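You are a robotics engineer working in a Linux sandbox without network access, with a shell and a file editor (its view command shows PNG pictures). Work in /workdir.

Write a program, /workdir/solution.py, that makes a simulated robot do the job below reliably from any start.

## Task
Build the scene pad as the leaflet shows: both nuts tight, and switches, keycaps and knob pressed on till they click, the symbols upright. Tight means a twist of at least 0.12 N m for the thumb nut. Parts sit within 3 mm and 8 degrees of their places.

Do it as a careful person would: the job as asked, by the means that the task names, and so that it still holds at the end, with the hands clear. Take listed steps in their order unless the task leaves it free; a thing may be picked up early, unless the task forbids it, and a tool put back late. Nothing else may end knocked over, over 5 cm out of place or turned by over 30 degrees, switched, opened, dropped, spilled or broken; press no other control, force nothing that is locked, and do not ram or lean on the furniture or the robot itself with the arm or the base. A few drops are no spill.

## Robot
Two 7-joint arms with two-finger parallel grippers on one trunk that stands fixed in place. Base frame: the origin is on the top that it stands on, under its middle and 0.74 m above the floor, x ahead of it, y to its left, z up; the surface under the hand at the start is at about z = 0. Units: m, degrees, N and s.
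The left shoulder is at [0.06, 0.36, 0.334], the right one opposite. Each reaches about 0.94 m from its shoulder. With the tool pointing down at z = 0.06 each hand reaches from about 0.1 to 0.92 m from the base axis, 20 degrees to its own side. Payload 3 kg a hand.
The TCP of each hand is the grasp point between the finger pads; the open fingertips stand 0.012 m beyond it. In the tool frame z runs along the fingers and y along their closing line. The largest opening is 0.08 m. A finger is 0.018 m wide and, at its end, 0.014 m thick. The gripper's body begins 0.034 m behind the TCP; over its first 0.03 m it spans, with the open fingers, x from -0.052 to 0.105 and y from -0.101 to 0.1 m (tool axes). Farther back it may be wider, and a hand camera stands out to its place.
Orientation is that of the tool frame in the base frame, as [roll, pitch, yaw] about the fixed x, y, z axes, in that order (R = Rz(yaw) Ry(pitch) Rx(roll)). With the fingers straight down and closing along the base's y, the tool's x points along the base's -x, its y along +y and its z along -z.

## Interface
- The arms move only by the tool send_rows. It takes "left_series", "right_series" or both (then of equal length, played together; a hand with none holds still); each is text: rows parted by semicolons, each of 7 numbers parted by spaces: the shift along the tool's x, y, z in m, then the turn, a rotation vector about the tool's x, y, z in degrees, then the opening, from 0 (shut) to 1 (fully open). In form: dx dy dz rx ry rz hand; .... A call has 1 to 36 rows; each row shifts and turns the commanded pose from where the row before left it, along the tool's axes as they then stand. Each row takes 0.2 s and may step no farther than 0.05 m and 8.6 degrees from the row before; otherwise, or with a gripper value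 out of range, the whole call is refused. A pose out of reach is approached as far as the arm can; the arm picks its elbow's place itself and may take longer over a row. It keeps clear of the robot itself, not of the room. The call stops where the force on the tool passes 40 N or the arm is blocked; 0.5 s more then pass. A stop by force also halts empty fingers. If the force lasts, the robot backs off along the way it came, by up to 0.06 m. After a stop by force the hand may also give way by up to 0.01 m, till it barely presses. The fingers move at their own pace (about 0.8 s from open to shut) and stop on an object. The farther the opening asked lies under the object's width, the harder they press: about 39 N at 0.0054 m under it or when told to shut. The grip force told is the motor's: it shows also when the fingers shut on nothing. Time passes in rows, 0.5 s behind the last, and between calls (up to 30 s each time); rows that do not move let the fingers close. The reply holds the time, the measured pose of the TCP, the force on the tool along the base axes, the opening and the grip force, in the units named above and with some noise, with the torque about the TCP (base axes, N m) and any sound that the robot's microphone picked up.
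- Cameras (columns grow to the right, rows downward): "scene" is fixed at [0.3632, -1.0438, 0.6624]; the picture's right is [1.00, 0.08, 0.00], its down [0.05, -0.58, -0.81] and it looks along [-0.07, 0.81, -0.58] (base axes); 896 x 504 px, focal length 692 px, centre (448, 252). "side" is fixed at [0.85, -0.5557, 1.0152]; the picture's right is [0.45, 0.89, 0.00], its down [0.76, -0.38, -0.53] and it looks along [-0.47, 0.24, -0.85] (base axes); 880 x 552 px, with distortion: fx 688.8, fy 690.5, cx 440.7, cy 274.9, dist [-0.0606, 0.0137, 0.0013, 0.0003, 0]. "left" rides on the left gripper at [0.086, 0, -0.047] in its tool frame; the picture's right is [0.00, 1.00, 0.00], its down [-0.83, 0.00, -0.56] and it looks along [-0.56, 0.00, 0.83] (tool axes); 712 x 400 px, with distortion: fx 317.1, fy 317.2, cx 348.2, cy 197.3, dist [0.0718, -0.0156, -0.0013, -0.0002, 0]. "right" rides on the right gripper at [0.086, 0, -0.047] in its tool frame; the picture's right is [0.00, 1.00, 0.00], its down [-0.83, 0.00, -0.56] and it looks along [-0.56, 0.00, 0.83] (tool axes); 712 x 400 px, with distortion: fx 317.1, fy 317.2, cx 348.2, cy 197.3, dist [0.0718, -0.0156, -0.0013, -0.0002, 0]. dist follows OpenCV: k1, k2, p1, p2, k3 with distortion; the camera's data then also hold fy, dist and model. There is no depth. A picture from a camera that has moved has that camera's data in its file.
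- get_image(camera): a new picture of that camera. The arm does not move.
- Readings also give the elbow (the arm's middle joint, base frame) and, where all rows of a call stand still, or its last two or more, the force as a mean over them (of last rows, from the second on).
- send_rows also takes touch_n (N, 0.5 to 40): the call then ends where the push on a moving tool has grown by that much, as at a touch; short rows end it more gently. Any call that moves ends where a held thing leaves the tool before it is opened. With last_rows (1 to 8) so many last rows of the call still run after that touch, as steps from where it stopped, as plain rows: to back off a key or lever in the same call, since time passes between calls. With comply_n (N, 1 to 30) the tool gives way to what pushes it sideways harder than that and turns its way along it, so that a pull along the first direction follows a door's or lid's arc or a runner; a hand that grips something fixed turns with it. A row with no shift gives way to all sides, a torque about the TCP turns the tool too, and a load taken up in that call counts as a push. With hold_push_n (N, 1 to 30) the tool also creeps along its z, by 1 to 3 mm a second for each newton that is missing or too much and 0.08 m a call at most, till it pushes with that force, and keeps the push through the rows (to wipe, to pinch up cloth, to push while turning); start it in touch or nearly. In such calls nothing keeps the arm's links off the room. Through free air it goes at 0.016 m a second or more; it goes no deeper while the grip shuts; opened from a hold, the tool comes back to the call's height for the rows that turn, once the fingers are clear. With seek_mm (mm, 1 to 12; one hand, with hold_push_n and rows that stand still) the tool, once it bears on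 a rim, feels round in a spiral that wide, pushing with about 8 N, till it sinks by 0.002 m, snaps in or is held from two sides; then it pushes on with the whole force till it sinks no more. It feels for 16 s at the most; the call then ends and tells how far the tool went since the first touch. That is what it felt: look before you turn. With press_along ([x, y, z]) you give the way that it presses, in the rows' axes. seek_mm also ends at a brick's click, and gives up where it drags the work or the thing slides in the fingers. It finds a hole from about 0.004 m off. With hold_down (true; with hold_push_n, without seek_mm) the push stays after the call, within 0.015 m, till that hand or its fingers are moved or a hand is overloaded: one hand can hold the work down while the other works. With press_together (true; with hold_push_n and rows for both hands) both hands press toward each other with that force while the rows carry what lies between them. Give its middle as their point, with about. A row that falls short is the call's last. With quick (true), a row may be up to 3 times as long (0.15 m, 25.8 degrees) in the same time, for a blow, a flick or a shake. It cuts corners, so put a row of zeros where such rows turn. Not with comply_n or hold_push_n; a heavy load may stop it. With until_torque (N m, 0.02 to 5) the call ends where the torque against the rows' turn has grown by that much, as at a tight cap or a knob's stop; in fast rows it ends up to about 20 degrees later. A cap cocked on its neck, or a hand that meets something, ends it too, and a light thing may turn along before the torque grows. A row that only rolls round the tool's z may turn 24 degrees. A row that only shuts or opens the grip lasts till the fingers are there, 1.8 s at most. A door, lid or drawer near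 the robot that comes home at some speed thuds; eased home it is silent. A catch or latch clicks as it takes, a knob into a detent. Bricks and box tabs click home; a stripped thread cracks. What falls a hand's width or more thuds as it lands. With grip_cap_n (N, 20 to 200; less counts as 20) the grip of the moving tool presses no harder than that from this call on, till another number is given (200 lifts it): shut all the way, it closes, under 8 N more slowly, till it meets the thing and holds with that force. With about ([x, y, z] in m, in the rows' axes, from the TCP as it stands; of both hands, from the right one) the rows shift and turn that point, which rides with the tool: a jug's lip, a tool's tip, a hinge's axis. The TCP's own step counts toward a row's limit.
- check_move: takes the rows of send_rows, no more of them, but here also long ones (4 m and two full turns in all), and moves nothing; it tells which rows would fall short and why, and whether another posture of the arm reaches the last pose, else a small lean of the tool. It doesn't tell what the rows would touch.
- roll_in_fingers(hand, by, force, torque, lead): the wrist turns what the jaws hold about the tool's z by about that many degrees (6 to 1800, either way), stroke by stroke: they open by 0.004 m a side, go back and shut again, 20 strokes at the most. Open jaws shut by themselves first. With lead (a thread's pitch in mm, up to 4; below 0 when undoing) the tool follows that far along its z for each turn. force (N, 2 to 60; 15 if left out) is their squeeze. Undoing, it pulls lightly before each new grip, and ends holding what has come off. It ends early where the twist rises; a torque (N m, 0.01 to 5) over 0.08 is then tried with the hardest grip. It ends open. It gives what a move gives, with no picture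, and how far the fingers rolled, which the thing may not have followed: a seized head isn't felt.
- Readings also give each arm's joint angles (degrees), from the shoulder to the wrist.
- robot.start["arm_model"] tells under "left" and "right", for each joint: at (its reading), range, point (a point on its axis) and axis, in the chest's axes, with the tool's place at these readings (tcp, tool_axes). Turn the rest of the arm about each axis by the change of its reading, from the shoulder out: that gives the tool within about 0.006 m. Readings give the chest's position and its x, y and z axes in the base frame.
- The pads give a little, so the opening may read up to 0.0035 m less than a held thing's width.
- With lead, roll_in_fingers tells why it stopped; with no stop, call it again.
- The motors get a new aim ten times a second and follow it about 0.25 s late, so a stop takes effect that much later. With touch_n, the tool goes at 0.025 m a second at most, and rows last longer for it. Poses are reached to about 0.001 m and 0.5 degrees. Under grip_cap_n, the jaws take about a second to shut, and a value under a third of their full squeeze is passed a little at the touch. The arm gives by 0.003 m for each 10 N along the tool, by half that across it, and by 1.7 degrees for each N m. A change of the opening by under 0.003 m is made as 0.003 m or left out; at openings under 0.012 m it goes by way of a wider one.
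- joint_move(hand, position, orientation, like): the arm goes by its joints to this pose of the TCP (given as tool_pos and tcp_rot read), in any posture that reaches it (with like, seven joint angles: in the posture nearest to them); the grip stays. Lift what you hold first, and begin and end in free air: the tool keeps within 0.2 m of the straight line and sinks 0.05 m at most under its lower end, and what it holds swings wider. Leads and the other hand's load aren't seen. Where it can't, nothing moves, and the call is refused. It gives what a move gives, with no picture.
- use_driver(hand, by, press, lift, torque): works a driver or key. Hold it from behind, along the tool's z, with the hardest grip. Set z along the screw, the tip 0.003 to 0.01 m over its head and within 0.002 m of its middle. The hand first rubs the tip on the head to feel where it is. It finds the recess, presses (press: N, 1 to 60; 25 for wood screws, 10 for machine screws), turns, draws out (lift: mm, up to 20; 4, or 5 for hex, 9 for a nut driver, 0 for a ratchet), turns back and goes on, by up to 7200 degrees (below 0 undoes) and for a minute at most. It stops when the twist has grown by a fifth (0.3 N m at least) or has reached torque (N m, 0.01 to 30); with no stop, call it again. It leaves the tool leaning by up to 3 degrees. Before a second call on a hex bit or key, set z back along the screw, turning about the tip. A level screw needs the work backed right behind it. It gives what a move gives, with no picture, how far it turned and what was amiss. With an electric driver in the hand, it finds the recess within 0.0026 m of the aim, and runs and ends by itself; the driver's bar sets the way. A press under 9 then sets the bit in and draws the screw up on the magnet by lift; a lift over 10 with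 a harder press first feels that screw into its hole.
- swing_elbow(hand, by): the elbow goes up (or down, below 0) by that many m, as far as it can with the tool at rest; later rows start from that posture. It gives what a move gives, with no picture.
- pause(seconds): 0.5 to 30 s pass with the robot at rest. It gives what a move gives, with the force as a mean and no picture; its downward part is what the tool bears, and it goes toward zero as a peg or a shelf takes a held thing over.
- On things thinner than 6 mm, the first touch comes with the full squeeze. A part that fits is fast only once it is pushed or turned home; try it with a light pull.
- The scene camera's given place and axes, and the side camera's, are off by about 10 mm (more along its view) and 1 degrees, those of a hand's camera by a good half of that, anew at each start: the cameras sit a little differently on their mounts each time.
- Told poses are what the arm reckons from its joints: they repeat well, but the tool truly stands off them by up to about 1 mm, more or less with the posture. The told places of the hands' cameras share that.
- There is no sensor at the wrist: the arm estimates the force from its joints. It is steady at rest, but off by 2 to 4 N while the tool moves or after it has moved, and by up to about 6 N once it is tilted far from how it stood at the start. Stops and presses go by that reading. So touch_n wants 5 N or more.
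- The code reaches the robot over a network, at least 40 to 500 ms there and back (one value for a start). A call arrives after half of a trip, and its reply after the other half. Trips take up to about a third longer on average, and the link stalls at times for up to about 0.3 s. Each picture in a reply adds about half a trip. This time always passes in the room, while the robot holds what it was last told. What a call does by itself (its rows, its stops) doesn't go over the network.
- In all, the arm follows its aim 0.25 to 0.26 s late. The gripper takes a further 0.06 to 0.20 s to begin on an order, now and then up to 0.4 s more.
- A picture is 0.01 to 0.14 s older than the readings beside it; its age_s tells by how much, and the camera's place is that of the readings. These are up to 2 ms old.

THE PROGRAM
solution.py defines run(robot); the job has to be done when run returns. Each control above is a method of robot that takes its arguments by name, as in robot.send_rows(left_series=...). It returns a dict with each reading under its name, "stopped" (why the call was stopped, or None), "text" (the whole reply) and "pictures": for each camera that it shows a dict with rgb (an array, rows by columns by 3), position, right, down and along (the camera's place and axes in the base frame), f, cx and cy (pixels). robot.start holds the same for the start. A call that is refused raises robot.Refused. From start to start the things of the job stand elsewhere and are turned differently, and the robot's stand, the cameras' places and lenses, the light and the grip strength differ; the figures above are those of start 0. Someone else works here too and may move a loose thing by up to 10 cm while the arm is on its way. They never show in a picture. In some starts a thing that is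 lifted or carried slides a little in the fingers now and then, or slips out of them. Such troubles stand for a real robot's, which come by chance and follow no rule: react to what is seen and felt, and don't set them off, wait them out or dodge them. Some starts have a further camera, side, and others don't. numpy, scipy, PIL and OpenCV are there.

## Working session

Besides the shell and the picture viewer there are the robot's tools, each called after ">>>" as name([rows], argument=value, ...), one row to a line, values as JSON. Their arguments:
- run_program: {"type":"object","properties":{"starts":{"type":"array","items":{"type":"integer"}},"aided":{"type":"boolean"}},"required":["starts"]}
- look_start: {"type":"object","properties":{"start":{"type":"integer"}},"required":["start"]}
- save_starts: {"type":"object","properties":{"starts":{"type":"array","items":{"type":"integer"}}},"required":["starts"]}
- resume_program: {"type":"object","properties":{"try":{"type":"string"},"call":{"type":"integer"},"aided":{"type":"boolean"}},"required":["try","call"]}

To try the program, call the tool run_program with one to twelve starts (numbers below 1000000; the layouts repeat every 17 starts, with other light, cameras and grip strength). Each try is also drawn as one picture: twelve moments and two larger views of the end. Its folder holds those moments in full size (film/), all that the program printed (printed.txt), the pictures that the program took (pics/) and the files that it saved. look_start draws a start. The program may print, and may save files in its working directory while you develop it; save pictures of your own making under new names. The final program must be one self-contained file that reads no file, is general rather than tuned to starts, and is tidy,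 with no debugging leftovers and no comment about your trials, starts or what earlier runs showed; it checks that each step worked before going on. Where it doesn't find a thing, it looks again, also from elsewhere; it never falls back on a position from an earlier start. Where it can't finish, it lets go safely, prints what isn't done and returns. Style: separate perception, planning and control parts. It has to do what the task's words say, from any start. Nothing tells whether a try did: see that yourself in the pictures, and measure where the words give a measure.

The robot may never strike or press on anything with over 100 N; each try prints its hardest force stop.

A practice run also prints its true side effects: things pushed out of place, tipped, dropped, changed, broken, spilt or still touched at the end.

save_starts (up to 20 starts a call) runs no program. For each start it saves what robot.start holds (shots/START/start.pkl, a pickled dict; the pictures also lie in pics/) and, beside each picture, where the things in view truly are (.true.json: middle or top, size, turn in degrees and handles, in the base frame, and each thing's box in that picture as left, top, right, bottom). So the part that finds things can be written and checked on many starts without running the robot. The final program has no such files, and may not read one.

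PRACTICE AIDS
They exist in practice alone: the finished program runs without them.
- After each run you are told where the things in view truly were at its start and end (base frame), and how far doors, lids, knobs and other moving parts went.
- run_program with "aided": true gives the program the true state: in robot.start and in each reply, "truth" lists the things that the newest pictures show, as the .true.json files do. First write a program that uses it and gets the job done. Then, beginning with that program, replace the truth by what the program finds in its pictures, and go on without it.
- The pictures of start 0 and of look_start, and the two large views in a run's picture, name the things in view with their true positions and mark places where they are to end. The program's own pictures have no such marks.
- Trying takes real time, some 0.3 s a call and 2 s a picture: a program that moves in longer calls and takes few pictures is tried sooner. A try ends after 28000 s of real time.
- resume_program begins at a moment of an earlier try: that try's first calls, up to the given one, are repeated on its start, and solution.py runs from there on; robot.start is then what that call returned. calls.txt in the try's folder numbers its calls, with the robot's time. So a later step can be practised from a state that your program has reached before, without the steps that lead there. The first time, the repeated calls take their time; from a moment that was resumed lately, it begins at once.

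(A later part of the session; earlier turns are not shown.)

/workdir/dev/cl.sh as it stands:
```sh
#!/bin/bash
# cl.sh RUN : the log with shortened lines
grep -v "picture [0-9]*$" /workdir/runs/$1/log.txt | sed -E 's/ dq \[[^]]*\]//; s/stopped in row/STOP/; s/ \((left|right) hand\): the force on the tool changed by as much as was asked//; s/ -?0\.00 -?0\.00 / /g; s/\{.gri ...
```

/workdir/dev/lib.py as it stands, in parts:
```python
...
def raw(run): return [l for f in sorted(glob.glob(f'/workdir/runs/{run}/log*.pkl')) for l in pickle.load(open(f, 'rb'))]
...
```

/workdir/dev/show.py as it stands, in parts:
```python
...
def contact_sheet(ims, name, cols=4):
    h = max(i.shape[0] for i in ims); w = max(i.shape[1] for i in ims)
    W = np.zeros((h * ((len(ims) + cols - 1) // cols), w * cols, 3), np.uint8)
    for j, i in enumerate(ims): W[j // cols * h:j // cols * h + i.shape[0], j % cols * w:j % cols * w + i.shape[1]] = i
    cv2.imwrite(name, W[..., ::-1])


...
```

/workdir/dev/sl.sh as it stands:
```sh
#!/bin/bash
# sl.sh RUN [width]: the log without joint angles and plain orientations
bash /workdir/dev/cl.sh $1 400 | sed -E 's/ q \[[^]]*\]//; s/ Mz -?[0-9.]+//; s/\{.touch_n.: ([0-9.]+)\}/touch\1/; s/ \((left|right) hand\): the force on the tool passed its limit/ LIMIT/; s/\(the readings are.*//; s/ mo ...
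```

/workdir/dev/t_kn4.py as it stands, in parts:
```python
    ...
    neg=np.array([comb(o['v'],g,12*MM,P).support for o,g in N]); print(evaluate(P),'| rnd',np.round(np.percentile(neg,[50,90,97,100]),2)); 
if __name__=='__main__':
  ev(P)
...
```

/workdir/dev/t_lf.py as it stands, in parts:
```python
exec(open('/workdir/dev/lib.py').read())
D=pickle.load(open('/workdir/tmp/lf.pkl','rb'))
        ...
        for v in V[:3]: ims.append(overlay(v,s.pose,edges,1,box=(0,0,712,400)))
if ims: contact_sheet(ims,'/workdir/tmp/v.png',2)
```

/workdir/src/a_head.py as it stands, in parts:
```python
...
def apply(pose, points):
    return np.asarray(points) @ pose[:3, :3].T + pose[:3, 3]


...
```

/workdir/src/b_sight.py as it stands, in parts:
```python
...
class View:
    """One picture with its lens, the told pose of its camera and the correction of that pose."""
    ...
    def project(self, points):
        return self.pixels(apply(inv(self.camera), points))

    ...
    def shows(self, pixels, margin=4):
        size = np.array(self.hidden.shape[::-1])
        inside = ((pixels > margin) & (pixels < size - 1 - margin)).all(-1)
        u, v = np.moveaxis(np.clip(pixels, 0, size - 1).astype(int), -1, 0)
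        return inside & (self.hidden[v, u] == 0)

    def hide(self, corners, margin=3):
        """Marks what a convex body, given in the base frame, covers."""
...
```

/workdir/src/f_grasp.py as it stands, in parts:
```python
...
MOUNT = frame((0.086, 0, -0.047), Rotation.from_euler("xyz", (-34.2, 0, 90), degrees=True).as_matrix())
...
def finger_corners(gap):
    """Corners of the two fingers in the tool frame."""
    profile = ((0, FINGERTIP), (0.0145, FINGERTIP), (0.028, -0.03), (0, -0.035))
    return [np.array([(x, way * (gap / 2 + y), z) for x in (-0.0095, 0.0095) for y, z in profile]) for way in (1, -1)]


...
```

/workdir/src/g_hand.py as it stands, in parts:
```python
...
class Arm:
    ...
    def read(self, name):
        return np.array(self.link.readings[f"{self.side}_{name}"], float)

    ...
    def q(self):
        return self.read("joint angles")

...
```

```bash
cd /workdir && bash dev/sl.sh 045_start30 210 | grep -v "genexpr\|fit recognise\|fit track_pad\|fit locate" | grep -n "^>\|^<\|^!\|SABOT\|STRAY\|discover\|LEAFLET" | grep -v "outlook\|next_to_search" | awk 'NR<=210' | cut -c1-190
```

```text
1:> get_bearings () 
6: LEAFLET [512.50 -369.50 0.00 | -82.00] from [500.00 -352.00 0.00 | -85.00]
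13:> calibrate (left) 
22:> feel_deck (left) 
28:< touch True 0.0s
32: LEAFLET [510.00 -362.00 0.00 | -83.00] from [512.50 -369.50 0.00 | -82.00]
33:> calibrate (right) 
45:> feel_deck (right) 
51:< touch True 0.0s
55: LEAFLET [507.50 -352.00 0.00 | -81.00] from [510.00 -362.00 0.00 | -83.00]
56:> mount (board) 
57:> find (board) 
58:> examine (board [108.90 -192.60 8.00 | 0.00]) 
65: discover board 15 [110.58 -182.26 1.72 | 4.75 0.48 -2.31] 0.94/130 from [109.99 -177.27 8.00 | 0.00]
66:< examine [110.58 -182.26 1.72 | 4.75 0.48 -2.31] 0.7s
67:< find [110.58 -182.26 1.72 | 4.75 0.48 -2.31] 0.7s
68:< to_seat (Plan(26 l [38.00 0.00 15.20 | 180.00 0.00 90.00]) Plan(295 r [38.00 0.00 15.20 | 180.00 0.00 90.00])) 0.0s
69:> try_to_take (board [110.58 -182.26 1.72 | 4.75 0.48 -2.31] Plan(26 l [38.00 0.00 15.20 | 180.00 0.00 90.00])) 
70:> take (board [110.58 -182.26 1.72 | 4.75 0.48 -2.31] Plan(26 l [38.00 0.00 15.20 | 180.00 0.00 90.00])) 
78:< touch False 0.0s
82:< try_to_take True 0.3s
83:> insert (board [0.00 -0.00 14.00 | 0.00]) 
86:! SETBACK in insert the left hand was stopped on its way
87:> recover () 
88:> put_aside () 
89:< to_seat (Plan(24 l [38.00 0.00 15.20 | 180.00 0.00 90.00]) Plan(39 l [38.00 -0.00 15.20 | -180.00 0.00 -90.00]) Plan(199 r [38.00 0.00 15.20 | 180.00 0.00 90.00]) ..4) 0.1s
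90:< aside (Plan(13 l [37.42 -1.14 15.41 | -179.83 -0.28 89.88]) Plan(31 l [37.42 -1.14 15.41 | -179.83 -0.28 89.88])) 0.4s
91:> set_down ([214.64 30.00 0.00 | -118.92]) 
96:< touch True 0.0s
99:> mount (board) 
100:> find (board) 
101:> examine (board [216.48 29.65 0.00 | 0.03 0.20 -119.22]) 
104: discover board 20 [217.38 28.66 6.39 | 0.83 -4.88 -119.07] 0.88/130 from [216.48 29.65 0.00 | 0.03 0.20 -119.22]
105:< examine [217.38 28.66 6.39 | 0.83 -4.88 -119.07] 0.4s
106:< find [217.38 28.66 6.39 | 0.83 -4.88 -119.07] 0.4s
107:< to_seat (Plan(24 l [38.00 0.00 15.20 | 180.00 0.00 90.00]) Plan(43 l [38.00 -0.00 15.20 | -180.00 0.00 -90.00]) Plan(198 r [38.00 0.00 15.20 | 180.00 0.00 90.00]) ..4) 0.1s
108:> try_to_take (board [217.38 28.66 6.39 | 0.83 -4.88 -119.07] Plan(43 l [38.00 -0.00 15.20 | -180.00 0.00 -90.00])) 
109:> take (board [217.38 28.66 6.39 | 0.83 -4.88 -119.07] Plan(43 l [38.00 -0.00 15.20 | -180.00 0.00 -90.00])) 
117:< touch False 0.0s
121:< try_to_take True 0.3s
122:> insert (board [0.00 -0.00 14.00 | 0.00]) 
147:< touch True 0.0s
149:> fasten (board) 
155:< press None 0.0s
157:> mount (plate) 
158:> find (plate) 
159:> examine (plate [423.82 -16.75 8.00 | 102.00]) 
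163: discover plate 28 [422.14 -26.47 12.46 | -0.05 -0.20 -77.62] 1.00/166 from [424.97 -22.66 8.00 | 102.00]
164:< examine [422.14 -26.47 12.46 | -0.05 -0.20 -77.62] 0.5s
165:< find [422.14 -26.47 12.46 | -0.05 -0.20 -77.62] 0.5s
166:< to_seat (Plan(22 l [-22.00 0.00 12.90 | 180.00 0.00 180.00]) Plan(52 l [22.00 -0.00 12.90 | 180.00 0.00 -0.00]) Plan(197 r [-22.00 0.00 12.90 | 180.00 0.00 180.00]) ..4) 0.1s
167:> try_to_take (plate [422.14 -26.47 12.46 | -0.05 -0.20 -77.62] Plan(22 l [-22.00 0.00 12.90 | 180.00 0.00 180.00])) 
168:> take (plate [422.14 -26.47 12.46 | -0.05 -0.20 -77.62] Plan(22 l [-22.00 0.00 12.90 | 180.00 0.00 180.00])) 
176:< touch False 0.0s
181:! SETBACK in take the plate slipped out of the fingers
182:> recover () 
183:> mount (plate) 
184:> find (plate) 
188:> examine (plate [423.11 -29.11 8.00 | 102.00]) 
191: discover plate 32 [423.22 -27.99 11.76 | 0.19 -0.15 -76.46] 1.00/166 from [426.86 -28.87 8.00 | 102.00]
192:< examine [423.22 -27.99 11.76 | 0.19 -0.15 -76.46] 0.5s
193:< find [423.22 -27.99 11.76 | 0.19 -0.15 -76.46] 1.0s
194:< to_seat (Plan(14 l [-22.00 0.00 12.90 | 180.00 0.00 180.00]) Plan(41 l [22.00 -0.00 12.90 | 180.00 0.00 -0.00]) Plan(196 r [-22.00 0.00 12.90 | 180.00 0.00 180.00]) ..4) 0.1s
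195:> try_to_take (plate [423.22 -27.99 11.76 | 0.19 -0.15 -76.46] Plan(41 l [22.00 -0.00 12.90 | 180.00 0.00 -0.00])) 
196:> take (plate [423.22 -27.99 11.76 | 0.19 -0.15 -76.46] Plan(41 l [22.00 -0.00 12.90 | 180.00 0.00 -0.00])) 
204:< touch False 0.0s
208:< try_to_take True 0.3s
209:> insert (plate [0.00 -0.00 15.60 | 0.00]) 
212:! SETBACK in insert the left hand was stopped on its way
213:> recover () 
214:> put_aside () 
215:< to_seat (Plan(27 l [22.00 -0.00 12.90 | 180.00 0.00 -0.00]) Plan(55 l [-22.00 0.00 12.90 | 180.00 0.00 180.00]) Plan(188 r [-22.00 0.00 12.90 | 180.00 0.00 180.00]) ..4) 0.1s
216:< aside (Plan(21 l [21.96 0.29 12.48 | 179.93 0.06 0.16]) Plan(32 l [21.96 0.29 12.48 | 179.93 0.06 0.16])) 0.4s
217:> set_down ([245.76 50.70 0.00 | 30.27]) 
222:< touch True 0.0s
225:> mount (plate) 
226:> find (plate) 
227:> examine (plate [247.01 50.24 0.00 | -0.19 0.19 29.95]) 
230: discover plate 37 [246.59 51.86 -1.21 | -0.14 0.35 30.53] 0.94/166 from [247.01 50.24 0.00 | -0.19 0.19 29.95]
231:< examine [246.59 51.86 -1.21 | -0.14 0.35 30.53] 0.5s
232:< find [246.59 51.86 -1.21 | -0.14 0.35 30.53] 0.5s
233:< to_seat (Plan(39 l [22.00 -0.00 12.90 | 180.00 0.00 -0.00]) Plan(40 l [-22.00 0.00 12.90 | 180.00 0.00 180.00]) Plan(187 r [-22.00 0.00 12.90 | 180.00 0.00 180.00]) ..4) 0.1s
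234:> try_to_take (plate [246.59 51.86 -1.21 | -0.14 0.35 30.53] Plan(39 l [22.00 -0.00 12.90 | 180.00 0.00 -0.00])) 
235:> take (plate [246.59 51.86 -1.21 | -0.14 0.35 30.53] Plan(39 l [22.00 -0.00 12.90 | 180.00 0.00 -0.00])) 
243:< touch False 0.0s
247:< try_to_take True 0.3s
248:> insert (plate [0.00 -0.00 15.60 | 0.00]) 
251:! SETBACK in insert the left hand was stopped on its way
252:> recover () 
253:> put_aside () 
254:< to_seat (Plan(25 l [22.00 -0.00 12.90 | 180.00 0.00 -0.00]) Plan(51 l [-22.00 0.00 12.90 | 180.00 0.00 180.00]) Plan(188 r [-22.00 0.00 12.90 | 180.00 0.00 180.00]) ..4) 0.1s
255:< aside (Plan(13 l [22.89 0.25 13.27 | -179.93 -0.31 0.26]) Plan(28 l [22.89 0.25 13.27 | -179.93 -0.31 0.26])) 0.3s
256:> set_down ([245.76 50.70 0.00 | 30.27]) 
261:< touch True 0.0s
264:> mount (plate) 
265:> find (plate) 
266:> examine (plate [244.28 50.45 0.00 | 0.07 0.20 30.38]) 
269: discover plate 42 [243.58 51.12 -1.43 | 0.03 0.30 30.74] 0.94/166 from [244.28 50.45 0.00 | 0.07 0.20 30.38]
270:< examine [243.58 51.12 -1.43 | 0.03 0.30 30.74] 0.4s
271:< find [243.58 51.12 -1.43 | 0.03 0.30 30.74] 0.4s
272:< to_seat (Plan(39 l [22.00 -0.00 12.90 | 180.00 0.00 -0.00]) Plan(44 l [-22.00 0.00 12.90 | 180.00 0.00 180.00]) Plan(187 r [-22.00 0.00 12.90 | 180.00 0.00 180.00]) ..4) 0.1s
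273:> try_to_take (plate [243.58 51.12 -1.43 | 0.03 0.30 30.74] Plan(44 l [-22.00 0.00 12.90 | 180.00 0.00 180.00])) 
274:> take (plate [243.58 51.12 -1.43 | 0.03 0.30 30.74] Plan(44 l [-22.00 0.00 12.90 | 180.00 0.00 180.00])) 
282:< touch False 0.0s
286:< try_to_take True 0.3s
287:> insert (plate [0.00 -0.00 15.60 | 0.00]) 
307:< touch True 0.0s
309:> fasten (plate) 
314:< press None 0.0s
316:> mount (left nut) 
317:> portray_pad () 
321:> find (nut) 
322:> examine (nut [175.24 -15.95 0.00 | 0.00]) 
325: discover nut 50 [174.89 -13.07 -0.44 | 0.00] 0.87/36 from [173.98 -12.66 0.00 | 0.00]
326:< examine [174.89 -13.07 -0.44 | 0.00] 0.3s
327:< find [174.89 -13.07 -0.44 | 0.00] 0.3s
328:< to_seat (Plan(9 l [-0.00 -0.00 16.90 | -180.00 0.00 -150.00]) Plan(9 l [-0.00 0.00 16.90 | 180.00 0.00 150.00]) Plan(12 l [-0.00 -0.00 16.90 | -180.00 0.00 -150.00]) ..264) 0.6s
329:> try_to_take (nut [174.89 -13.07 -0.44 | 0.00] Plan(9 l [-0.00 -0.00 16.90 | -180.00 0.00 -150.00])) 
330:> take (nut [174.89 -13.07 -0.44 | 0.00] Plan(9 l [-0.00 -0.00 16.90 | -180.00 0.00 -150.00])) 
339:< touch True 0.0s
344:< try_to_take True 0.3s
347:SABOTAGE left nut random
348:! SETBACK in mount the nut slipped out of the fingers
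349:> recover () 
350:> mount (left nut) 
351:> clear_pad (left nut) 
352:> find_stray () 
354: STRAY 49 54 266 points at [-56.6 20.8 26. ] +- [4.8 4.7 0. ]
355:< find_stray 266 points at [-56.6 20.8 26. ] +- [4.8 4.7 0. ] 0.2s
356:> pluck (nut 266 points at [-56.6 20.8 26. ] +- [4.8 4.7 0. ] 0) 
357:< off_pad ((Plan(52 l [-56.36 21.59 34.00 | -180.00 0.00 -120.00]) 0.0313) (Plan(52 l [-56.01 21.08 34.00 | -180.00 0.00 -135.00]) 0.0316) (Plan(53 l [-56.19 21.01 34.00 | -180.00 0.00 -
363:< touch False 0.0s
366:> put_aside () 
368:< aside (Plan(4 l [-0.13 -0.00 18.40 | -180.00 0.00 -180.00]) Plan(6 l [-0.13 -0.00 18.40 | -180.00 0.00 -180.00]) Plan(9 l [-0.13 -0.00 18.40 | -180.00 0.00 -180.00]) ..4) 0.1s
369:> set_down ([233.17 -49.91 0.00 | 0.11]) 
374:< touch True 0.0s
377:> recover () 
378:> find_stray () 
380: STRAY 49 56 None
381:< clear_pad False 1.2s
382:> find (nut) 
383:> examine (nut [233.31 -50.23 0.00 | 0.00]) 
386: discover nut 57 [233.49 -50.19 -0.59 | 0.00] 0.86/36 from [233.31 -50.22 0.00 | 0.00]
387:< examine [233.49 -50.19 -0.59 | 0.00] 0.3s
388:< find [233.49 -50.19 -0.59 | 0.00] 0.3s
389:< to_seat (Plan(6 l [-0.00 0.00 16.90 | 180.00 0.00 180.00]) Plan(8 l [-0.00 -0.00 16.90 | -180.00 0.00 -150.00]) Plan(8 l [-0.00 0.00 16.90 | 180.00 0.00 120.00]) ..288) 0.5s
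390:> try_to_take (nut [233.49 -50.19 -0.59 | 0.00] Plan(8 l [-0.00 -0.00 16.90 | -180.00 0.00 -150.00])) 
391:> take (nut [233.49 -50.19 -0.59 | 0.00] Plan(8 l [-0.00 -0.00 16.90 | -180.00 0.00 -150.00])) 
400:< touch True 0.0s
405:< try_to_take True 0.2s
406:> insert (left nut [-70.00 12.00 20.60 | 60.00]) 
420:< touch True 0.0s
422:> fasten (left nut) 
423:> screw_tight (left nut) 
425:< screw (450.0000 ) 0.1s
428:< screw (450.0000 ) 0.1s
431:< screw (450.0000 ) 0.1s
434:< screw (450.0000 ) 0.1s
437:< screw (362.0000 the twist at the wrist rose to the torque asked for) 0.1s
440:< screw (2.0000 the twist at the wrist rose to the torque asked for) 0.0s
443:< screw (90.0000 ) 0.0s
445:> mount (right nut) 
446:> portray_pad () 
450:> find (nut) 
451:> examine (nut [231.24 -501.95 0.00 | 0.00]) 
457: discover nut 65 [228.81 -506.91 0.24 | 0.00] 1.00/36 from [229.53 -506.86 0.00 | 0.00]
458:< examine [228.81 -506.91 0.24 | 0.00] 0.4s
459:< find [228.81 -506.91 0.24 | 0.00] 0.4s
460:< to_seat (Plan(211 r [0.00 -0.00 16.90 | 180.00 0.00 -30.00]) Plan(212 r [0.00 -0.00 16.90 | 180.00 0.00 -30.00]) Plan(212 r [0.00 0.00 16.90 | 180.00 0.00 30.00]) ..144) 0.3s
461:< aside (Plan(82 r [0.00 -0.00 13.10 | 180.00 0.00 -15.00]) Plan(83 r [0.00 0.00 13.10 | 180.00 0.00 30.00]) Plan(83 r [0.00 -0.00 13.10 | 180.00 0.00 -30.00]) ..16) 0.3s
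462:< out_of_corner (Plan(82 r [0.00 -0.00 13.10 | 180.00 0.00 -15.00]) Plan(83 r [0.00 0.00 13.10 | 180.00 0.00 30.00]) Plan(83 r [0.00 -0.00 13.10 | 180.00 0.00 -30.00]) ..16) 0.6s
463:> move_aside (nut [228.81 -506.91 0.24 | 0.00] Plan(82 r [0.00 -0.00 13.10 | 180.00 0.00 -15.00])) 
464:> try_to_take (nut [228.81 -506.91 0.24 | 0.00] Plan(82 r [0.00 -0.00 13.10 | 180.00 0.00 -15.00])) 
465:> take (nut [228.81 -506.91 0.24 | 0.00] Plan(82 r [0.00 -0.00 13.10 | 180.00 0.00 -15.00])) 
475:< touch True 0.0s
480:< try_to_take True 0.3s
481:> set_down ([367.63 -156.00 0.00 | -93.90]) 
489:< touch True 0.0s
492:< move_aside True 0.4s
493:> find (nut) 
494:> examine (nut [367.27 -155.59 0.00 | 0.00]) 
497: discover nut 70 [366.67 -155.55 -0.53 | 0.00] 0.72/36 from [366.83 -155.75 0.00 | 0.00]
498:< examine [366.67 -155.55 -0.53 | 0.00] 0.3s
499:< find [366.67 -155.55 -0.53 | 0.00] 0.3s
500:< to_seat (Plan(45 l [0.00 0.00 16.90 | 180.00 0.00 90.00]) Plan(45 l [-0.00 0.00 16.90 | 180.00 0.00 150.00]) Plan(46 l [-0.00 0.00 16.90 | 180.00 0.00 180.00]) ..288) 0.5s
501:> try_to_take (nut [366.67 -155.55 -0.53 | 0.00] Plan(45 l [0.00 0.00 16.90 | 180.00 0.00 90.00])) 
502:> take (nut [366.67 -155.55 -0.53 | 0.00] Plan(45 l [0.00 0.00 16.90 | 180.00 0.00 90.00])) 
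514:< touch True 0.0s
519:< try_to_take True 0.3s
522:SABOTAGE right nut random
523:! SETBACK in mount the nut slipped out of the fingers
524:> recover () 
525:> mount (right nut) 
526:> clear_pad (right nut) 
527:> find_stray () 
529: STRAY 64 74 299 points at [-25.9 -22.3 26. ] +- [4.9 5.8 0. ]
530:< find_stray 299 points at [-25.9 -22.3 26. ] +- [4.9 5.8 0. ] 0.2s
531:> pluck (nut 299 points at [-25.9 -22.3 26. ] +- [4.9 5.8 0. ] 0) 
532:< off_pad ((Plan(51 l [-25.87 -21.86 34.00 | 180.00 0.00 90.00]) 0.0300) (Plan(51 l [-25.54 -21.80 34.00 | 180.00 0.00 75.00]) 0.0302) (Plan(51 l [-25.87 -21.86 34.00 | -180.00 0.00 -90.
537:< touch False 0.0s
540:> put_aside () 
542:< aside (Plan(1 l [0.10 -0.00 18.40 | 180.00 0.00 180.00]) Plan(5 l [0.10 -0.00 18.40 | 180.00 0.00 180.00]) Plan(8 l [0.10 -0.00 18.40 | 180.00 0.00 180.00]) ..4) 0.1s
543:> set_down ([367.61 -155.89 0.00 | 176.11]) 
548:< touch True 0.0s
551:> recover () 
552:> find_stray () 
554: STRAY 64 76 None
555:< clear_pad False 1.2s
556:> find (nut) 
557:> examine (nut [367.77 -156.10 0.00 | 0.00]) 
```

View /workdir/runs/045_start30/film.png

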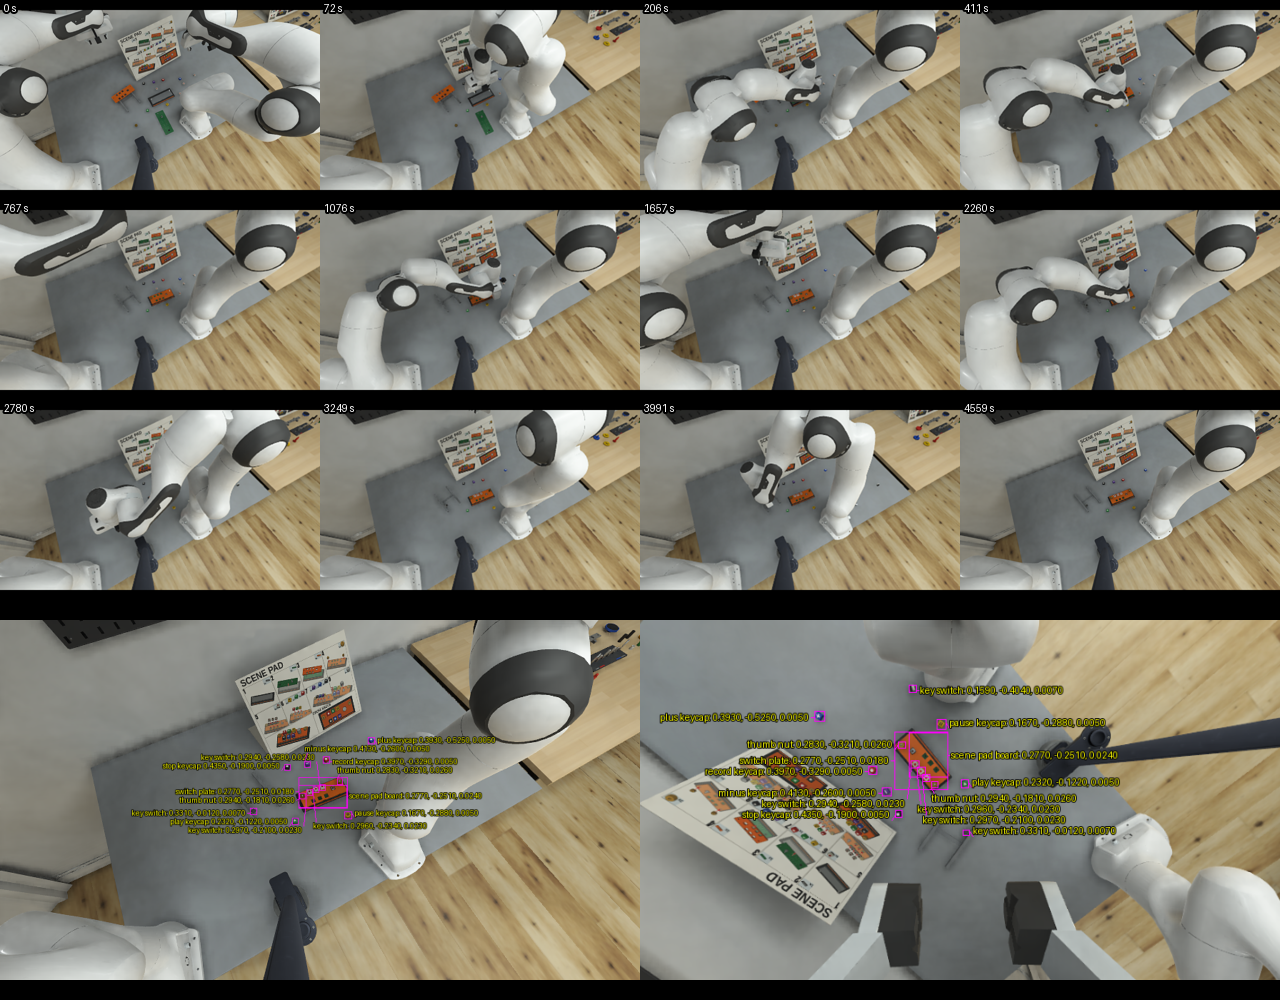

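```bash
cd /workdir && ls runs/045_start30 | head -30; ls runs/045_start30/pics | wc -l; grep -c "picture" runs/045_start30/log.txt; ls -la --time-style=full-iso runs/045_start30/*.txt runs/045_start30/*.pkl | awk '{print $5,$7,$9}' | head -20; grep -E "^< (outlook|to_seat|aside|out_of_corner|rolls|off_pad|examine|next_to_search)" runs/045_start30/log.txt | awk '{n[$2]++; t[$2]+=$NF} END {for (k in n) print k, n[k], t[k]}'; for r in runs/044_start*; do echo $r $(grep -c picture $r/log.txt) $(tail -1 $r/calls.txt | cut -c1-40) $(stat -c %y $r/printed.txt | cut -c12-19); done
```

```text
calls.txt
film
film.png
fits.pkl
log.txt
log00.pkl
log01.pkl
log02.pkl
log03.pkl
log04.pkl
log05.pkl
log06.pkl
log07.pkl
log08.pkl
log09.pkl
log10.pkl
log11.pkl
pics
printed.txt
solution.py
strays.pkl
1418
705
54772 00:00:00.000000000 runs/045_start30/calls.txt
196629 11:35:37.031886636 runs/045_start30/fits.pkl
449923 11:35:36.848606852 runs/045_start30/log.txt
22134445 11:35:36.855886629 runs/045_start30/log00.pkl
21906705 11:35:36.863886629 runs/045_start30/log01.pkl
19393656 11:35:36.871886629 runs/045_start30/log02.pkl
21155078 11:35:36.879886630 runs/045_start30/log03.pkl
20511785 11:35:36.887886630 runs/045_start30/log04.pkl
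19766836 11:35:36.895886630 runs/045_start30/log05.pkl
19629565 11:35:36.915886631 runs/045_start30/log06.pkl
20427356 11:35:36.939886632 runs/045_start30/log07.pkl
19871638 11:35:36.963886633 runs/045_start30/log08.pkl
19599603 11:35:36.983886634 runs/045_start30/log09.pkl
20419045 11:35:37.007886635 runs/045_start30/log10.pkl
14565738 11:35:37.027886636 runs/045_start30/log11.pkl
1069 11:35:36.848606852 runs/045_start30/printed.txt
5985996 11:13:27.308260781 runs/045_start30/strays.pkl
off_pad 2 1.1
out_of_corner 11 6.4
examine 52 20.2
aside 20 3.5
to_seat 25 4.3
outlook 642 153.3
rolls 4 0.4
next_to_search 312 0
runs/044_start29 261 751 1847.7 s joint_move 05:20:58
runs/044_start30 192 1124 2209.9 s joint_move 06:14:26
runs/044_start31 93 473 1117.6 s send_rows 05:06:39
runs/044_start32 197 1027 1928.9 s pause 06:03:22
runs/044_start33 201 1145 2168.5 s joint_move 06:14:18
runs/044_start34 189 1090 2210.4 s joint_move 06:17:55
runs/044_start35 502 1761 3328.0 s joint_move 07:10:02
runs/044_start36 129 688 1342.3 s joint_move 05:21:58
runs/044_start37 156 868 1556.7 s joint_move 05:36:44
runs/044_start38 206 1187 2051.1 s joint_move 06:07:28
```

```bash
cd /workdir && bash dev/sl.sh 045_start30 260 | sed -n '84,86p;210,212p;177,181p'; bash dev/sl.sh 045_start30 210 | grep -v "genexpr\|fit recognise\|fit track_pad\|fit locate" | grep -n "^>\|^<\|^!\|SABOT\|STRAY\|discover\|LEAFLET" | grep -E "SABOT|STRAY|SETBACK|> (mount|pluck|set_upright|move_aside|set_down|touch_top|make_room)|rolls" | awk -F: '$1>590' | cut -c1-125 | head -120
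```

```text
 #69 131.9 l 5 rows [148.8 -186.7 28.8] [-179.7 -4.1 87.8] F [-2.9 0.1 -0.9] gap 10.7 
 #70 134.0 l 6 rows [149.1 -192.0 94.1] [-179.7 -4.1 87.8] F [-2.7 1.4 -0.1] gap 10.7 
 fit recognise board_edges [18] [111.22 -188.11 78.78 | 3.75 0.04 -2.07] 0.76/74 moved [0.89 -0.46 -0.21 | -0.47 0.01 0.10]
< outlook (left [ 56.871 11.728 -5.476 131.951 1.874 36.388 95. ]) 0.2s
 #130 238.6 l 5 rows [275.7 -288.7 85.1] [179.8 -0.1 -179.9] F [-2.1 2.1 -0.1] gap 23.8 
 #131 240.6 l joint [388.9 -51.2 160.2] [-179.9 0.2 -135.0] F [-0.8 -0.7 -0.2] gap 23.8 
 discover plate 28 [422.14 -26.47 12.46 | -0.05 -0.20 -77.62] 1.00/166 from [424.97 -22.66 8.00 | 102.00]
< examine [422.14 -26.47 12.46 | -0.05 -0.20 -77.62] 0.5s
 discover plate 32 [423.22 -27.99 11.76 | 0.19 -0.15 -76.46] 1.00/166 from [426.86 -28.87 8.00 | 102.00]
< examine [423.22 -27.99 11.76 | 0.19 -0.15 -76.46] 0.5s
< find [423.22 -27.99 11.76 | 0.19 -0.15 -76.46] 1.0s
635:> mount (record switch) 
667:SABOTAGE record switch random
668:! SETBACK in mount the switch slipped out of the fingers
670:> mount (record switch) 
674: STRAY 87 92 None
686:> move_aside (switch [294.58 -445.05 -0.25 | 44.22] Plan(65 r [-0.00 -2.90 15.01 | 180.00 -15.00 90.00])) 
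709:> set_down ([368.49 -157.09 0.00 | 175.70]) 
712:! SETBACK in set_down the switch slipped out of the fingers
714:> mount (record switch) 
721: STRAY 87 97 None
733:> move_aside (switch [237.34 -377.99 -0.09 | 62.29] Plan(37 l [6.26 -1.22 14.70 | 180.00 12.00 -11.00])) 
753:> set_down ([363.97 -216.78 0.00 | -4.28]) 
805:> touch_top (record switch 0.0015) 
823:> mount (play switch) 
863:SABOTAGE play switch in
864:! SETBACK in mount the switch slipped out of the fingers
867:> mount (play switch) 
871: STRAY 110 118 265 points at [-18. 17.6 26. ] +- [4.6 4.8 0. ]
873:> touch_top (play switch 0.0090) 
892:> mount (pause switch) 
910:> move_aside (switch [185.09 -474.60 0.17 | 70.67] Plan(61 r [-0.00 -1.91 15.91 | 180.00 -43.00 90.00])) 
931:> set_down ([383.59 -137.80 0.00 | 175.74]) 
970:SABOTAGE pause switch random
971:! SETBACK in mount the switch slipped out of the fingers
973:> mount (pause switch) 
977: STRAY 119 129 None
992:> move_aside (switch [111.51 -592.95 0.07 | -3.10] Plan(42 r [-0.00 -2.90 15.01 | 180.00 -15.00 90.00])) 
1012:! SETBACK in take the switch slipped out of the fingers
1014:> mount (pause switch) 
1021: STRAY 119 133 None
1040:> move_aside (switch [319.86 -556.72 0.50 | -0.32] Plan(15 r [-0.00 -2.90 15.01 | 180.00 -15.00 90.00])) 
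1059:> set_down ([236.05 -46.59 0.00 | 85.75]) 
1095:! SETBACK in take the switch slipped out of the fingers
1097:> mount (pause switch) 
1101: STRAY 119 143 None
1322:> set_upright (switch ([ 0.182 -0.217 0. ] stop 0.1518)) 
1340:> move_aside (switch [180.46 -217.01 0.00 | 0.00] Plan(4 l [0.00 0.00 13.10 | 180.00 0.00 90.00])) 
1357:> set_down ([368.21 -156.73 0.00 | -4.24]) 
1379:< rolls () 0.1s
1382:> move_aside (switch [370.42 -153.82 0.00 | -4.24] Plan(3 l [0.00 0.00 13.10 | 180.00 0.00 90.00])) 
1399:> set_down ([368.21 -156.73 0.00 | -4.24]) 
1419:< rolls () 0.1s
1422:> move_aside (switch [368.25 -158.19 0.00 | -4.24] Plan(3 l [0.00 0.00 13.10 | 180.00 0.00 90.00])) 
1439:> set_down ([368.21 -156.73 0.00 | -4.24]) 
1459:< rolls () 0.1s
1462:> move_aside (switch [367.56 -158.09 0.00 | -4.24] Plan(3 l [0.00 0.00 13.10 | 180.00 0.00 90.00])) 
1479:> set_down ([368.21 -156.73 0.00 | -4.24]) 
1499:< rolls () 0.1s
1502:> move_aside (switch [371.17 -156.79 0.00 | -4.24] Plan(3 l [0.00 0.00 13.10 | 180.00 0.00 90.00])) 
1519:! SETBACK in take the switch slipped out of the fingers
1521:> mount (pause switch) 
1525: STRAY 119 227 None
1580:> touch_top (pause switch 0.0023) 
1602:> mount (stop switch) 
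1772:> set_upright (switch ([ 0.433 -0.19 0. ] stop 0.1638)) 
1782:> set_upright (switch ([ 0.233 -0.121 0. ] play 0.1498)) 
1792:> set_upright (switch ([ 0.171 -0.288 0. ] pause 0.1913)) 
1986:> set_upright (switch ([ 0.434 -0.187 0. ] stop 0.1770)) 
1996:> set_upright (switch ([ 0.232 -0.121 0. ] play 0.1503)) 
2006:> set_upright (switch ([ 0.17 -0.287 0. ] pause 0.1906)) 
2020:! SETBACK in find no switch was found
2023:> mount (stop switch) 
2027: STRAY 238 329 None
2211:> set_upright (switch ([ 0.434 -0.187 0. ] stop 0.1770)) 
2220:> set_upright (switch ([ 0.234 -0.122 0. ] play 0.1501)) 
2230:> set_upright (switch ([ 0.172 -0.288 0. ] pause 0.1898)) 
2417:> set_upright (switch ([ 0.433 -0.189 0. ] stop 0.1594)) 
2426:> set_upright (switch ([ 0.234 -0.122 0. ] play 0.1504)) 
2436:> set_upright (switch ([ 0.17 -0.288 0. ] pause 0.1913)) 
2450:! SETBACK in find no switch was found
2453:> mount (stop switch) 
2457: STRAY 238 421 None
2642:> set_upright (switch ([ 0.434 -0.19 0. ] stop 0.1448)) 
2652:> set_upright (switch ([ 0.17 -0.287 0. ] pause 0.1912)) 
2666:> set_upright (switch ([ 0.055 -0.552 0. ] knob 0.1082)) 
2859:> set_upright (switch ([ 0.436 -0.19 0. ] stop 0.1461)) 
2868:> set_upright (switch ([ 0.234 -0.123 0. ] play 0.1492)) 
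2878:> set_upright (switch ([ 0.171 -0.288 0. ] pause 0.1906)) 
2892:! SETBACK in find no switch was found
2895:> mount (stop switch) 
2899: STRAY 238 515 None
3085:> set_upright (switch ([ 0.434 -0.191 0. ] stop 0.1447)) 
3095:> set_upright (switch ([ 0.234 -0.123 0. ] play 0.1506)) 
3105:> set_upright (switch ([ 0.171 -0.287 0. ] pause 0.1904)) 
3299:> set_upright (switch ([ 0.432 -0.187 0. ] stop 0.1757)) 
3308:> set_upright (switch ([ 0.232 -0.122 0. ] play 0.1505)) 
3318:> set_upright (switch ([ 0.171 -0.287 0. ] pause 0.1907)) 
3332:! SETBACK in find no switch was found
3335:> mount (stop switch) 
3339: STRAY 238 609 None
3511:> set_upright (switch ([ 0.434 -0.191 0. ] stop 0.1448)) 
3521:> set_upright (switch ([ 0.233 -0.122 0. ] play 0.1504)) 
3531:> set_upright (switch ([ 0.172 -0.287 0. ] pause 0.1902)) 
3738:> set_upright (switch ([ 0.435 -0.186 0. ] stop 0.1796)) 
3748:> set_upright (switch ([ 0.234 -0.121 0. ] play 0.1502)) 
3758:> set_upright (switch ([ 0.171 -0.288 0. ] pause 0.1907)) 
3772:! SETBACK in find no switch was found
```

```bash
cd /workdir && grep -n "SETBACK in insert\|SETBACK in take\|SETBACK in set_down" runs/045_start30/log.txt | cut -c1-100; for n in $(grep -n "SETBACK in insert" runs/045_start30/log.txt | cut -d: -f1 | head -2); do sed -n "$((n-2)),$((n-1))p" runs/045_start30/log.txt | cut -c1-420; done; for n in $(grep -n "SETBACK in take\|SETBACK in set_down" runs/045_start30/log.txt | cut -d: -f1); do echo; sed -n "$((n-9)),$((n))p" runs/045_start30/log.txt | grep -v "fit " | sed -E 's/ q \[[^]]*\]//; s/ Mz -?[0-9.]+//' | tail -6 | cut -c1-230; done
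```

```text
110:! SETBACK in insert the left hand was stopped on its way
231:! SETBACK in take the plate slipped out of the fingers
270:! SETBACK in insert the left hand was stopped on its way
318:! SETBACK in insert the left hand was stopped on its way
915:! SETBACK in set_down the switch slipped out of the fingers
1319:! SETBACK in take the switch slipped out of the fingers
1429:! SETBACK in take the switch slipped out of the fingers
1938:! SETBACK in take the switch slipped out of the fingers
   #72 138.2 l 13 rows  [274.7, -287.3, 96.1] [-179.9, -0.5, 1.2] q [57, 42, 17, 95, -17, 45, -97]  F [-2.4, 0.9, 0.1] Mz -0.02 gap 10.7 
   #73 139.8 l 5 rows  [201.7, -288.8, 96.3] [-179.9, -0.5, 1.2] q [61, 39, 19, 100, -18, 43, -90]  F [-2.5, 1.8, 1.4] Mz 0.00 gap 10.7 left hand out of reach, approached as far as the arm can: row 4 (row 4: the arm would meet the robot's body; short by 0.008 m and 0.0 degrees)
   #163 296.4 l 13 rows  [274.9, -270.6, 93.8] [179.7, -0.1, -89.8] q [53, 40, 20, 99, -18, 44, -188]  F [-0.5, 1.2, 1.7] Mz -0.04 gap 57.0 
   #164 297.8 l 5 rows  [237.2, -271.1, 94.6] [179.9, 0.4, -89.7] q [55, 39, 21, 102, -19, 43, -184]  F [0.3, 0.2, 2.8] Mz -0.19 gap 57.0 left hand out of reach, approached as far as the arm can: row 3 (row 3: the arm would meet the robot's body; short by 0.02 m and 0.0 degrees)

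< touch False 0.0s
   #142 259.1 l 1 rows {'grip_cap_n': 40} [418.4, -4.7, 25.1] [-179.9, -0.3, 102.4]  F [0.3, -0.1, 2.5] gap 57.0 
   #143 260.9 l 5 rows  [418.6, -4.9, 36.4] [-179.9, -0.3, 102.4]  F [-1.1, 0.7, 0.1] gap 57.0 
   #144 262.8 l 5 rows  [418.8, -5.3, 92.6] [-179.8, -0.3, 102.4]  F [-0.6, 0.3, 0.0] gap 0.0 stopped in row 4 (left hand): the held thing left the tool; the commanded pose is now the measured one
   #145 264.2 r pause {'seconds': 0.6} [206.4, -203.3, 744.4] [179.9, -22.0, -133.0]  F [0.6, 2.1, 2.1] gap 40.0 
! SETBACK in take the plate slipped out of the fingers

   #509 picture 96
< try_to_take True 0.5s
> set_down ([368.49 -157.09 0.00 | 0.00 0.00 175.70]) 
   #510 1293.6 r 18 rows  [358.6, -188.7, 85.8] [-180.0, -15.0, -116.5]  F [1.1, 0.3, 0.6] gap 0.0 stopped in row 15 (right hand): the held thing left the tool; the commanded pose is now the measured one
   #511 1295.1 r pause {'seconds': 0.6} [358.7, -188.7, 85.7] [-180.0, -14.9, -116.5]  F [0.2, -0.6, 0.2] gap 0.0 
! SETBACK in set_down the switch slipped out of the fingers

   #716 1642.2 r 2 rows  [111.5, -596.2, 15.6] [179.7, -15.0, 86.4]  F [0.7, 2.4, -1.7] gap 27.6 
   #717 1643.5 r 1 rows {'grip_cap_n': 40} [111.5, -596.2, 15.5] [179.7, -15.0, 86.4]  F [0.9, 2.5, -1.9] gap 14.4 
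   #718 1645.3 r 5 rows  [111.6, -598.2, 27.6] [179.7, -15.0, 86.4]  F [0.9, 0.8, -1.9] gap 14.4 
   #719 1647.2 r 5 rows  [110.7, -613.0, 84.9] [179.8, -15.0, 86.4]  F [1.2, 2.2, -0.6] gap 0.0 stopped in row 5 (right hand): the held thing left the tool; the commanded pose is now the measured one
   #720 1648.7 r pause {'seconds': 0.6} [110.7, -613.0, 84.8] [179.8, -15.0, 86.4]  F [1.2, 2.3, -0.5] gap 0.0 
! SETBACK in take the switch slipped out of the fingers

   #771 1739.0 l 2 rows  [235.0, -48.7, 15.3] [-179.9, 0.1, -5.0]  F [-1.6, 3.1, 0.6] gap 27.4 
   #772 1740.2 l 1 rows {'grip_cap_n': 40} [235.0, -48.7, 15.2] [-179.9, 0.1, -5.0]  F [-1.6, 3.0, 0.7] gap 14.4 
   #773 1742.0 l 5 rows  [234.6, -48.4, 28.0] [-179.9, 0.1, -5.0]  F [-2.3, 0.5, -1.5] gap 14.4 
   #774 1743.8 l 5 rows  [235.3, -47.6, 84.6] [-179.9, 0.1, -5.0]  F [-4.1, 1.1, 0.4] gap 0.0 stopped in row 5 (left hand): the held thing left the tool; the commanded pose is now the measured one
   #775 1745.2 r pause {'seconds': 0.6} [206.8, -203.2, 744.8] [179.9, -21.9, -132.9]  F [-1.1, 0.7, 0.7] gap 27.4 
! SETBACK in take the switch slipped out of the fingers

   #1025 2164.0 l 2 rows  [371.4, -157.0, 13.3] [180.0, 0.0, 85.9]  F [-1.5, 1.3, -0.4] gap 37.6 
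   #1026 2165.4 l 1 rows {'grip_cap_n': 40} [371.4, -156.9, 13.3] [180.0, 0.0, 85.9]  F [-1.3, 1.5, -0.1] gap 14.8 
   #1027 2167.1 l 4 rows  [371.4, -157.0, 25.2] [180.0, 0.0, 85.9]  F [-0.6, 1.1, -1.1] gap 14.6 
   #1028 2168.6 l 5 rows  [371.9, -157.1, 83.7] [179.9, 0.1, 85.9]  F [-0.9, 2.5, -0.9] gap 0.0 stopped in row 4 (left hand): the held thing left the tool; the commanded pose is now the measured one
   #1029 2170.0 r pause {'seconds': 0.6} [206.8, -202.9, 744.4] [-179.8, -21.9, -132.9]  F [-0.9, 1.8, 1.2] gap 27.4 
! SETBACK in take the switch slipped out of the fingers
```

```bash
cd /workdir && for r in runs/04[0-3]_start*; do echo $r $(grep -c picture $r/log.txt) $(tail -1 $r/calls.txt | cut -c1-16) $(stat -c %y $r/solution.py | cut -c12-19) $(stat -c %y $r/printed.txt | cut -c12-19); done | head -50; stat -c %y runs/044_start30/solution.py runs/044_start30/pics/000* | head -3; ls -la --time-style=full-iso runs/045_start30/pics | awk 'NR%140==5{print $7,$9}'
```

```text
runs/040_start10 37 148 286.2 s join 00:23:02 00:29:41
runs/040_start14 28 102 180.7 s join 00:23:04 00:27:11
runs/040_start6 32 132 235.9 s join 00:23:04 00:28:25
runs/040_start9 36 123 208.3 s join 00:23:03 00:27:59
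runs/041_start17 185 1058 2004.3 s jo 00:30:39 01:34:36
runs/041_start18 21 76 148.6 s send_ 00:30:40 00:34:28
runs/041_start19 366 1442 2578.1 s jo 00:30:37 01:49:12
runs/041_start20 347 1420 2789.4 s jo 00:31:13 01:50:56
runs/041_start21 207 1148 2271.0 s jo 00:30:40 01:40:07
runs/041_start22 204 1104 2240.2 s se 00:31:19 01:39:13
runs/041_start23 30 107 179.2 s join 00:31:00 00:35:25
runs/041_start24 349 1371 2587.2 s jo 00:30:59 01:44:11
runs/041_start25 26 109 220.0 s send 00:31:20 00:36:58
runs/041_start26 19 58 108.9 s joint 00:31:19 00:33:51
runs/041_start27 197 1057 2144.1 s jo 00:30:56 01:35:44
runs/041_start28 185 1041 1792.4 s jo 00:31:00 01:27:27
runs/043_start12 79 379 734.8 s join 02:43:47 03:21:52
runs/043_start14 88 437 772.4 s join 02:43:14 03:22:41
runs/043_start18 69 393 817.4 s join 02:43:19 02:43:20
runs/043_start19 69 377 700.6 s join 02:42:45 02:42:46
runs/043_start20 63 346 739.0 s join 02:43:43 02:43:44
runs/043_start22 78 396 811.6 s join 02:42:48 03:23:06
runs/043_start23 99 480 940.8 s join 02:42:49 03:28:04
runs/043_start24 74 384 792.3 s join 02:42:47 03:14:04
runs/043_start25 82 392 883.7 s join 02:43:16 03:26:02
runs/043_start26 76 362 746.7 s join 02:43:17 02:43:18
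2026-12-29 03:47:24.142063056 +0000
1970-01-01 00:00:00.000000000 +0000
1970-01-01 00:00:00.000000000 +0000
00:00:00.000000000 000_left.png
00:00:00.000000000 1176_left.png
00:00:00.000000000 1360_right.png
00:00:00.000000000 1529_left.png
00:00:00.000000000 1704_right.png
00:00:00.000000000 1888_left.png
00:00:00.000000000 2065_right.png
00:00:00.000000000 2238_right.png
00:00:00.000000000 289_left.png
00:00:00.000000000 718_right.png
00:00:00.000000000 965_right.png
```

```bash
cd /workdir && cat > dev/crop.py <<'EOF'
"""crop.py RUN x y [first last]: the closest views of a place on the table, enlarged"""
exec(open('/workdir/dev/lib.py').read())
def crops(run, spots, count=4, size=0.035):
    R = raw(run); ims = []
    for x, y, first, last in spots:
        c = []
        for k, l in enumerate(R):
            if not first <= k <= last: continue
            pic = dict(l['pic']); pic['rgb'] = np.zeros((400, 712, 3), np.uint8); v = View(pic, l['fix']); v.tool = v.told @ inv(MOUNT)
            for f in finger_corners(l['gap']): v.hide(apply(v.tool, f))
            p = np.array([[x, y, 0.008]]); q = apply(inv(v.camera), p)
            if q[0, 2] > 0.03 and v.shows(v.project(p), 15)[0]: c.append((norm(q), k, v.project(p)[0], q[0, 2]))
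        c = sorted(c, key=lambda t: t[0])[:count]
        for d, k, uv, z in c:
            im = cv2.imdecode(R[k]['pic']['rgb'], 1); r = int(size * 317 / z)
            im = cv2.resize(cv2.getRectSubPix(im, (2 * r, 2 * r), tuple(map(float, uv))), (240, 240), interpolation=cv2.INTER_CUBIC)
            cv2.putText(im, '%d %.2f' % (k, d), (3, 14), 0, 0.5, (255, 255, 0), 1); ims.append(im)
        ims += [np.zeros((240, 240, 3), np.uint8)] * (count - len(c))
    contact_sheet(ims, '/workdir/tmp/v.png', count)
if __name__ == '__main__': crops(sys.argv[1], eval(sys.argv[2]), *map(int, sys.argv[3:4]))
EOF
python dev/crop.py 045_start30 "[(0.1,-0.787,240,999),(0.331,-0.012,240,999),(0.159,-0.404,240,999),(0.182,-0.217,140,200),(0.368,-0.157,195,225)]" 5
```

```text
(no output)
```

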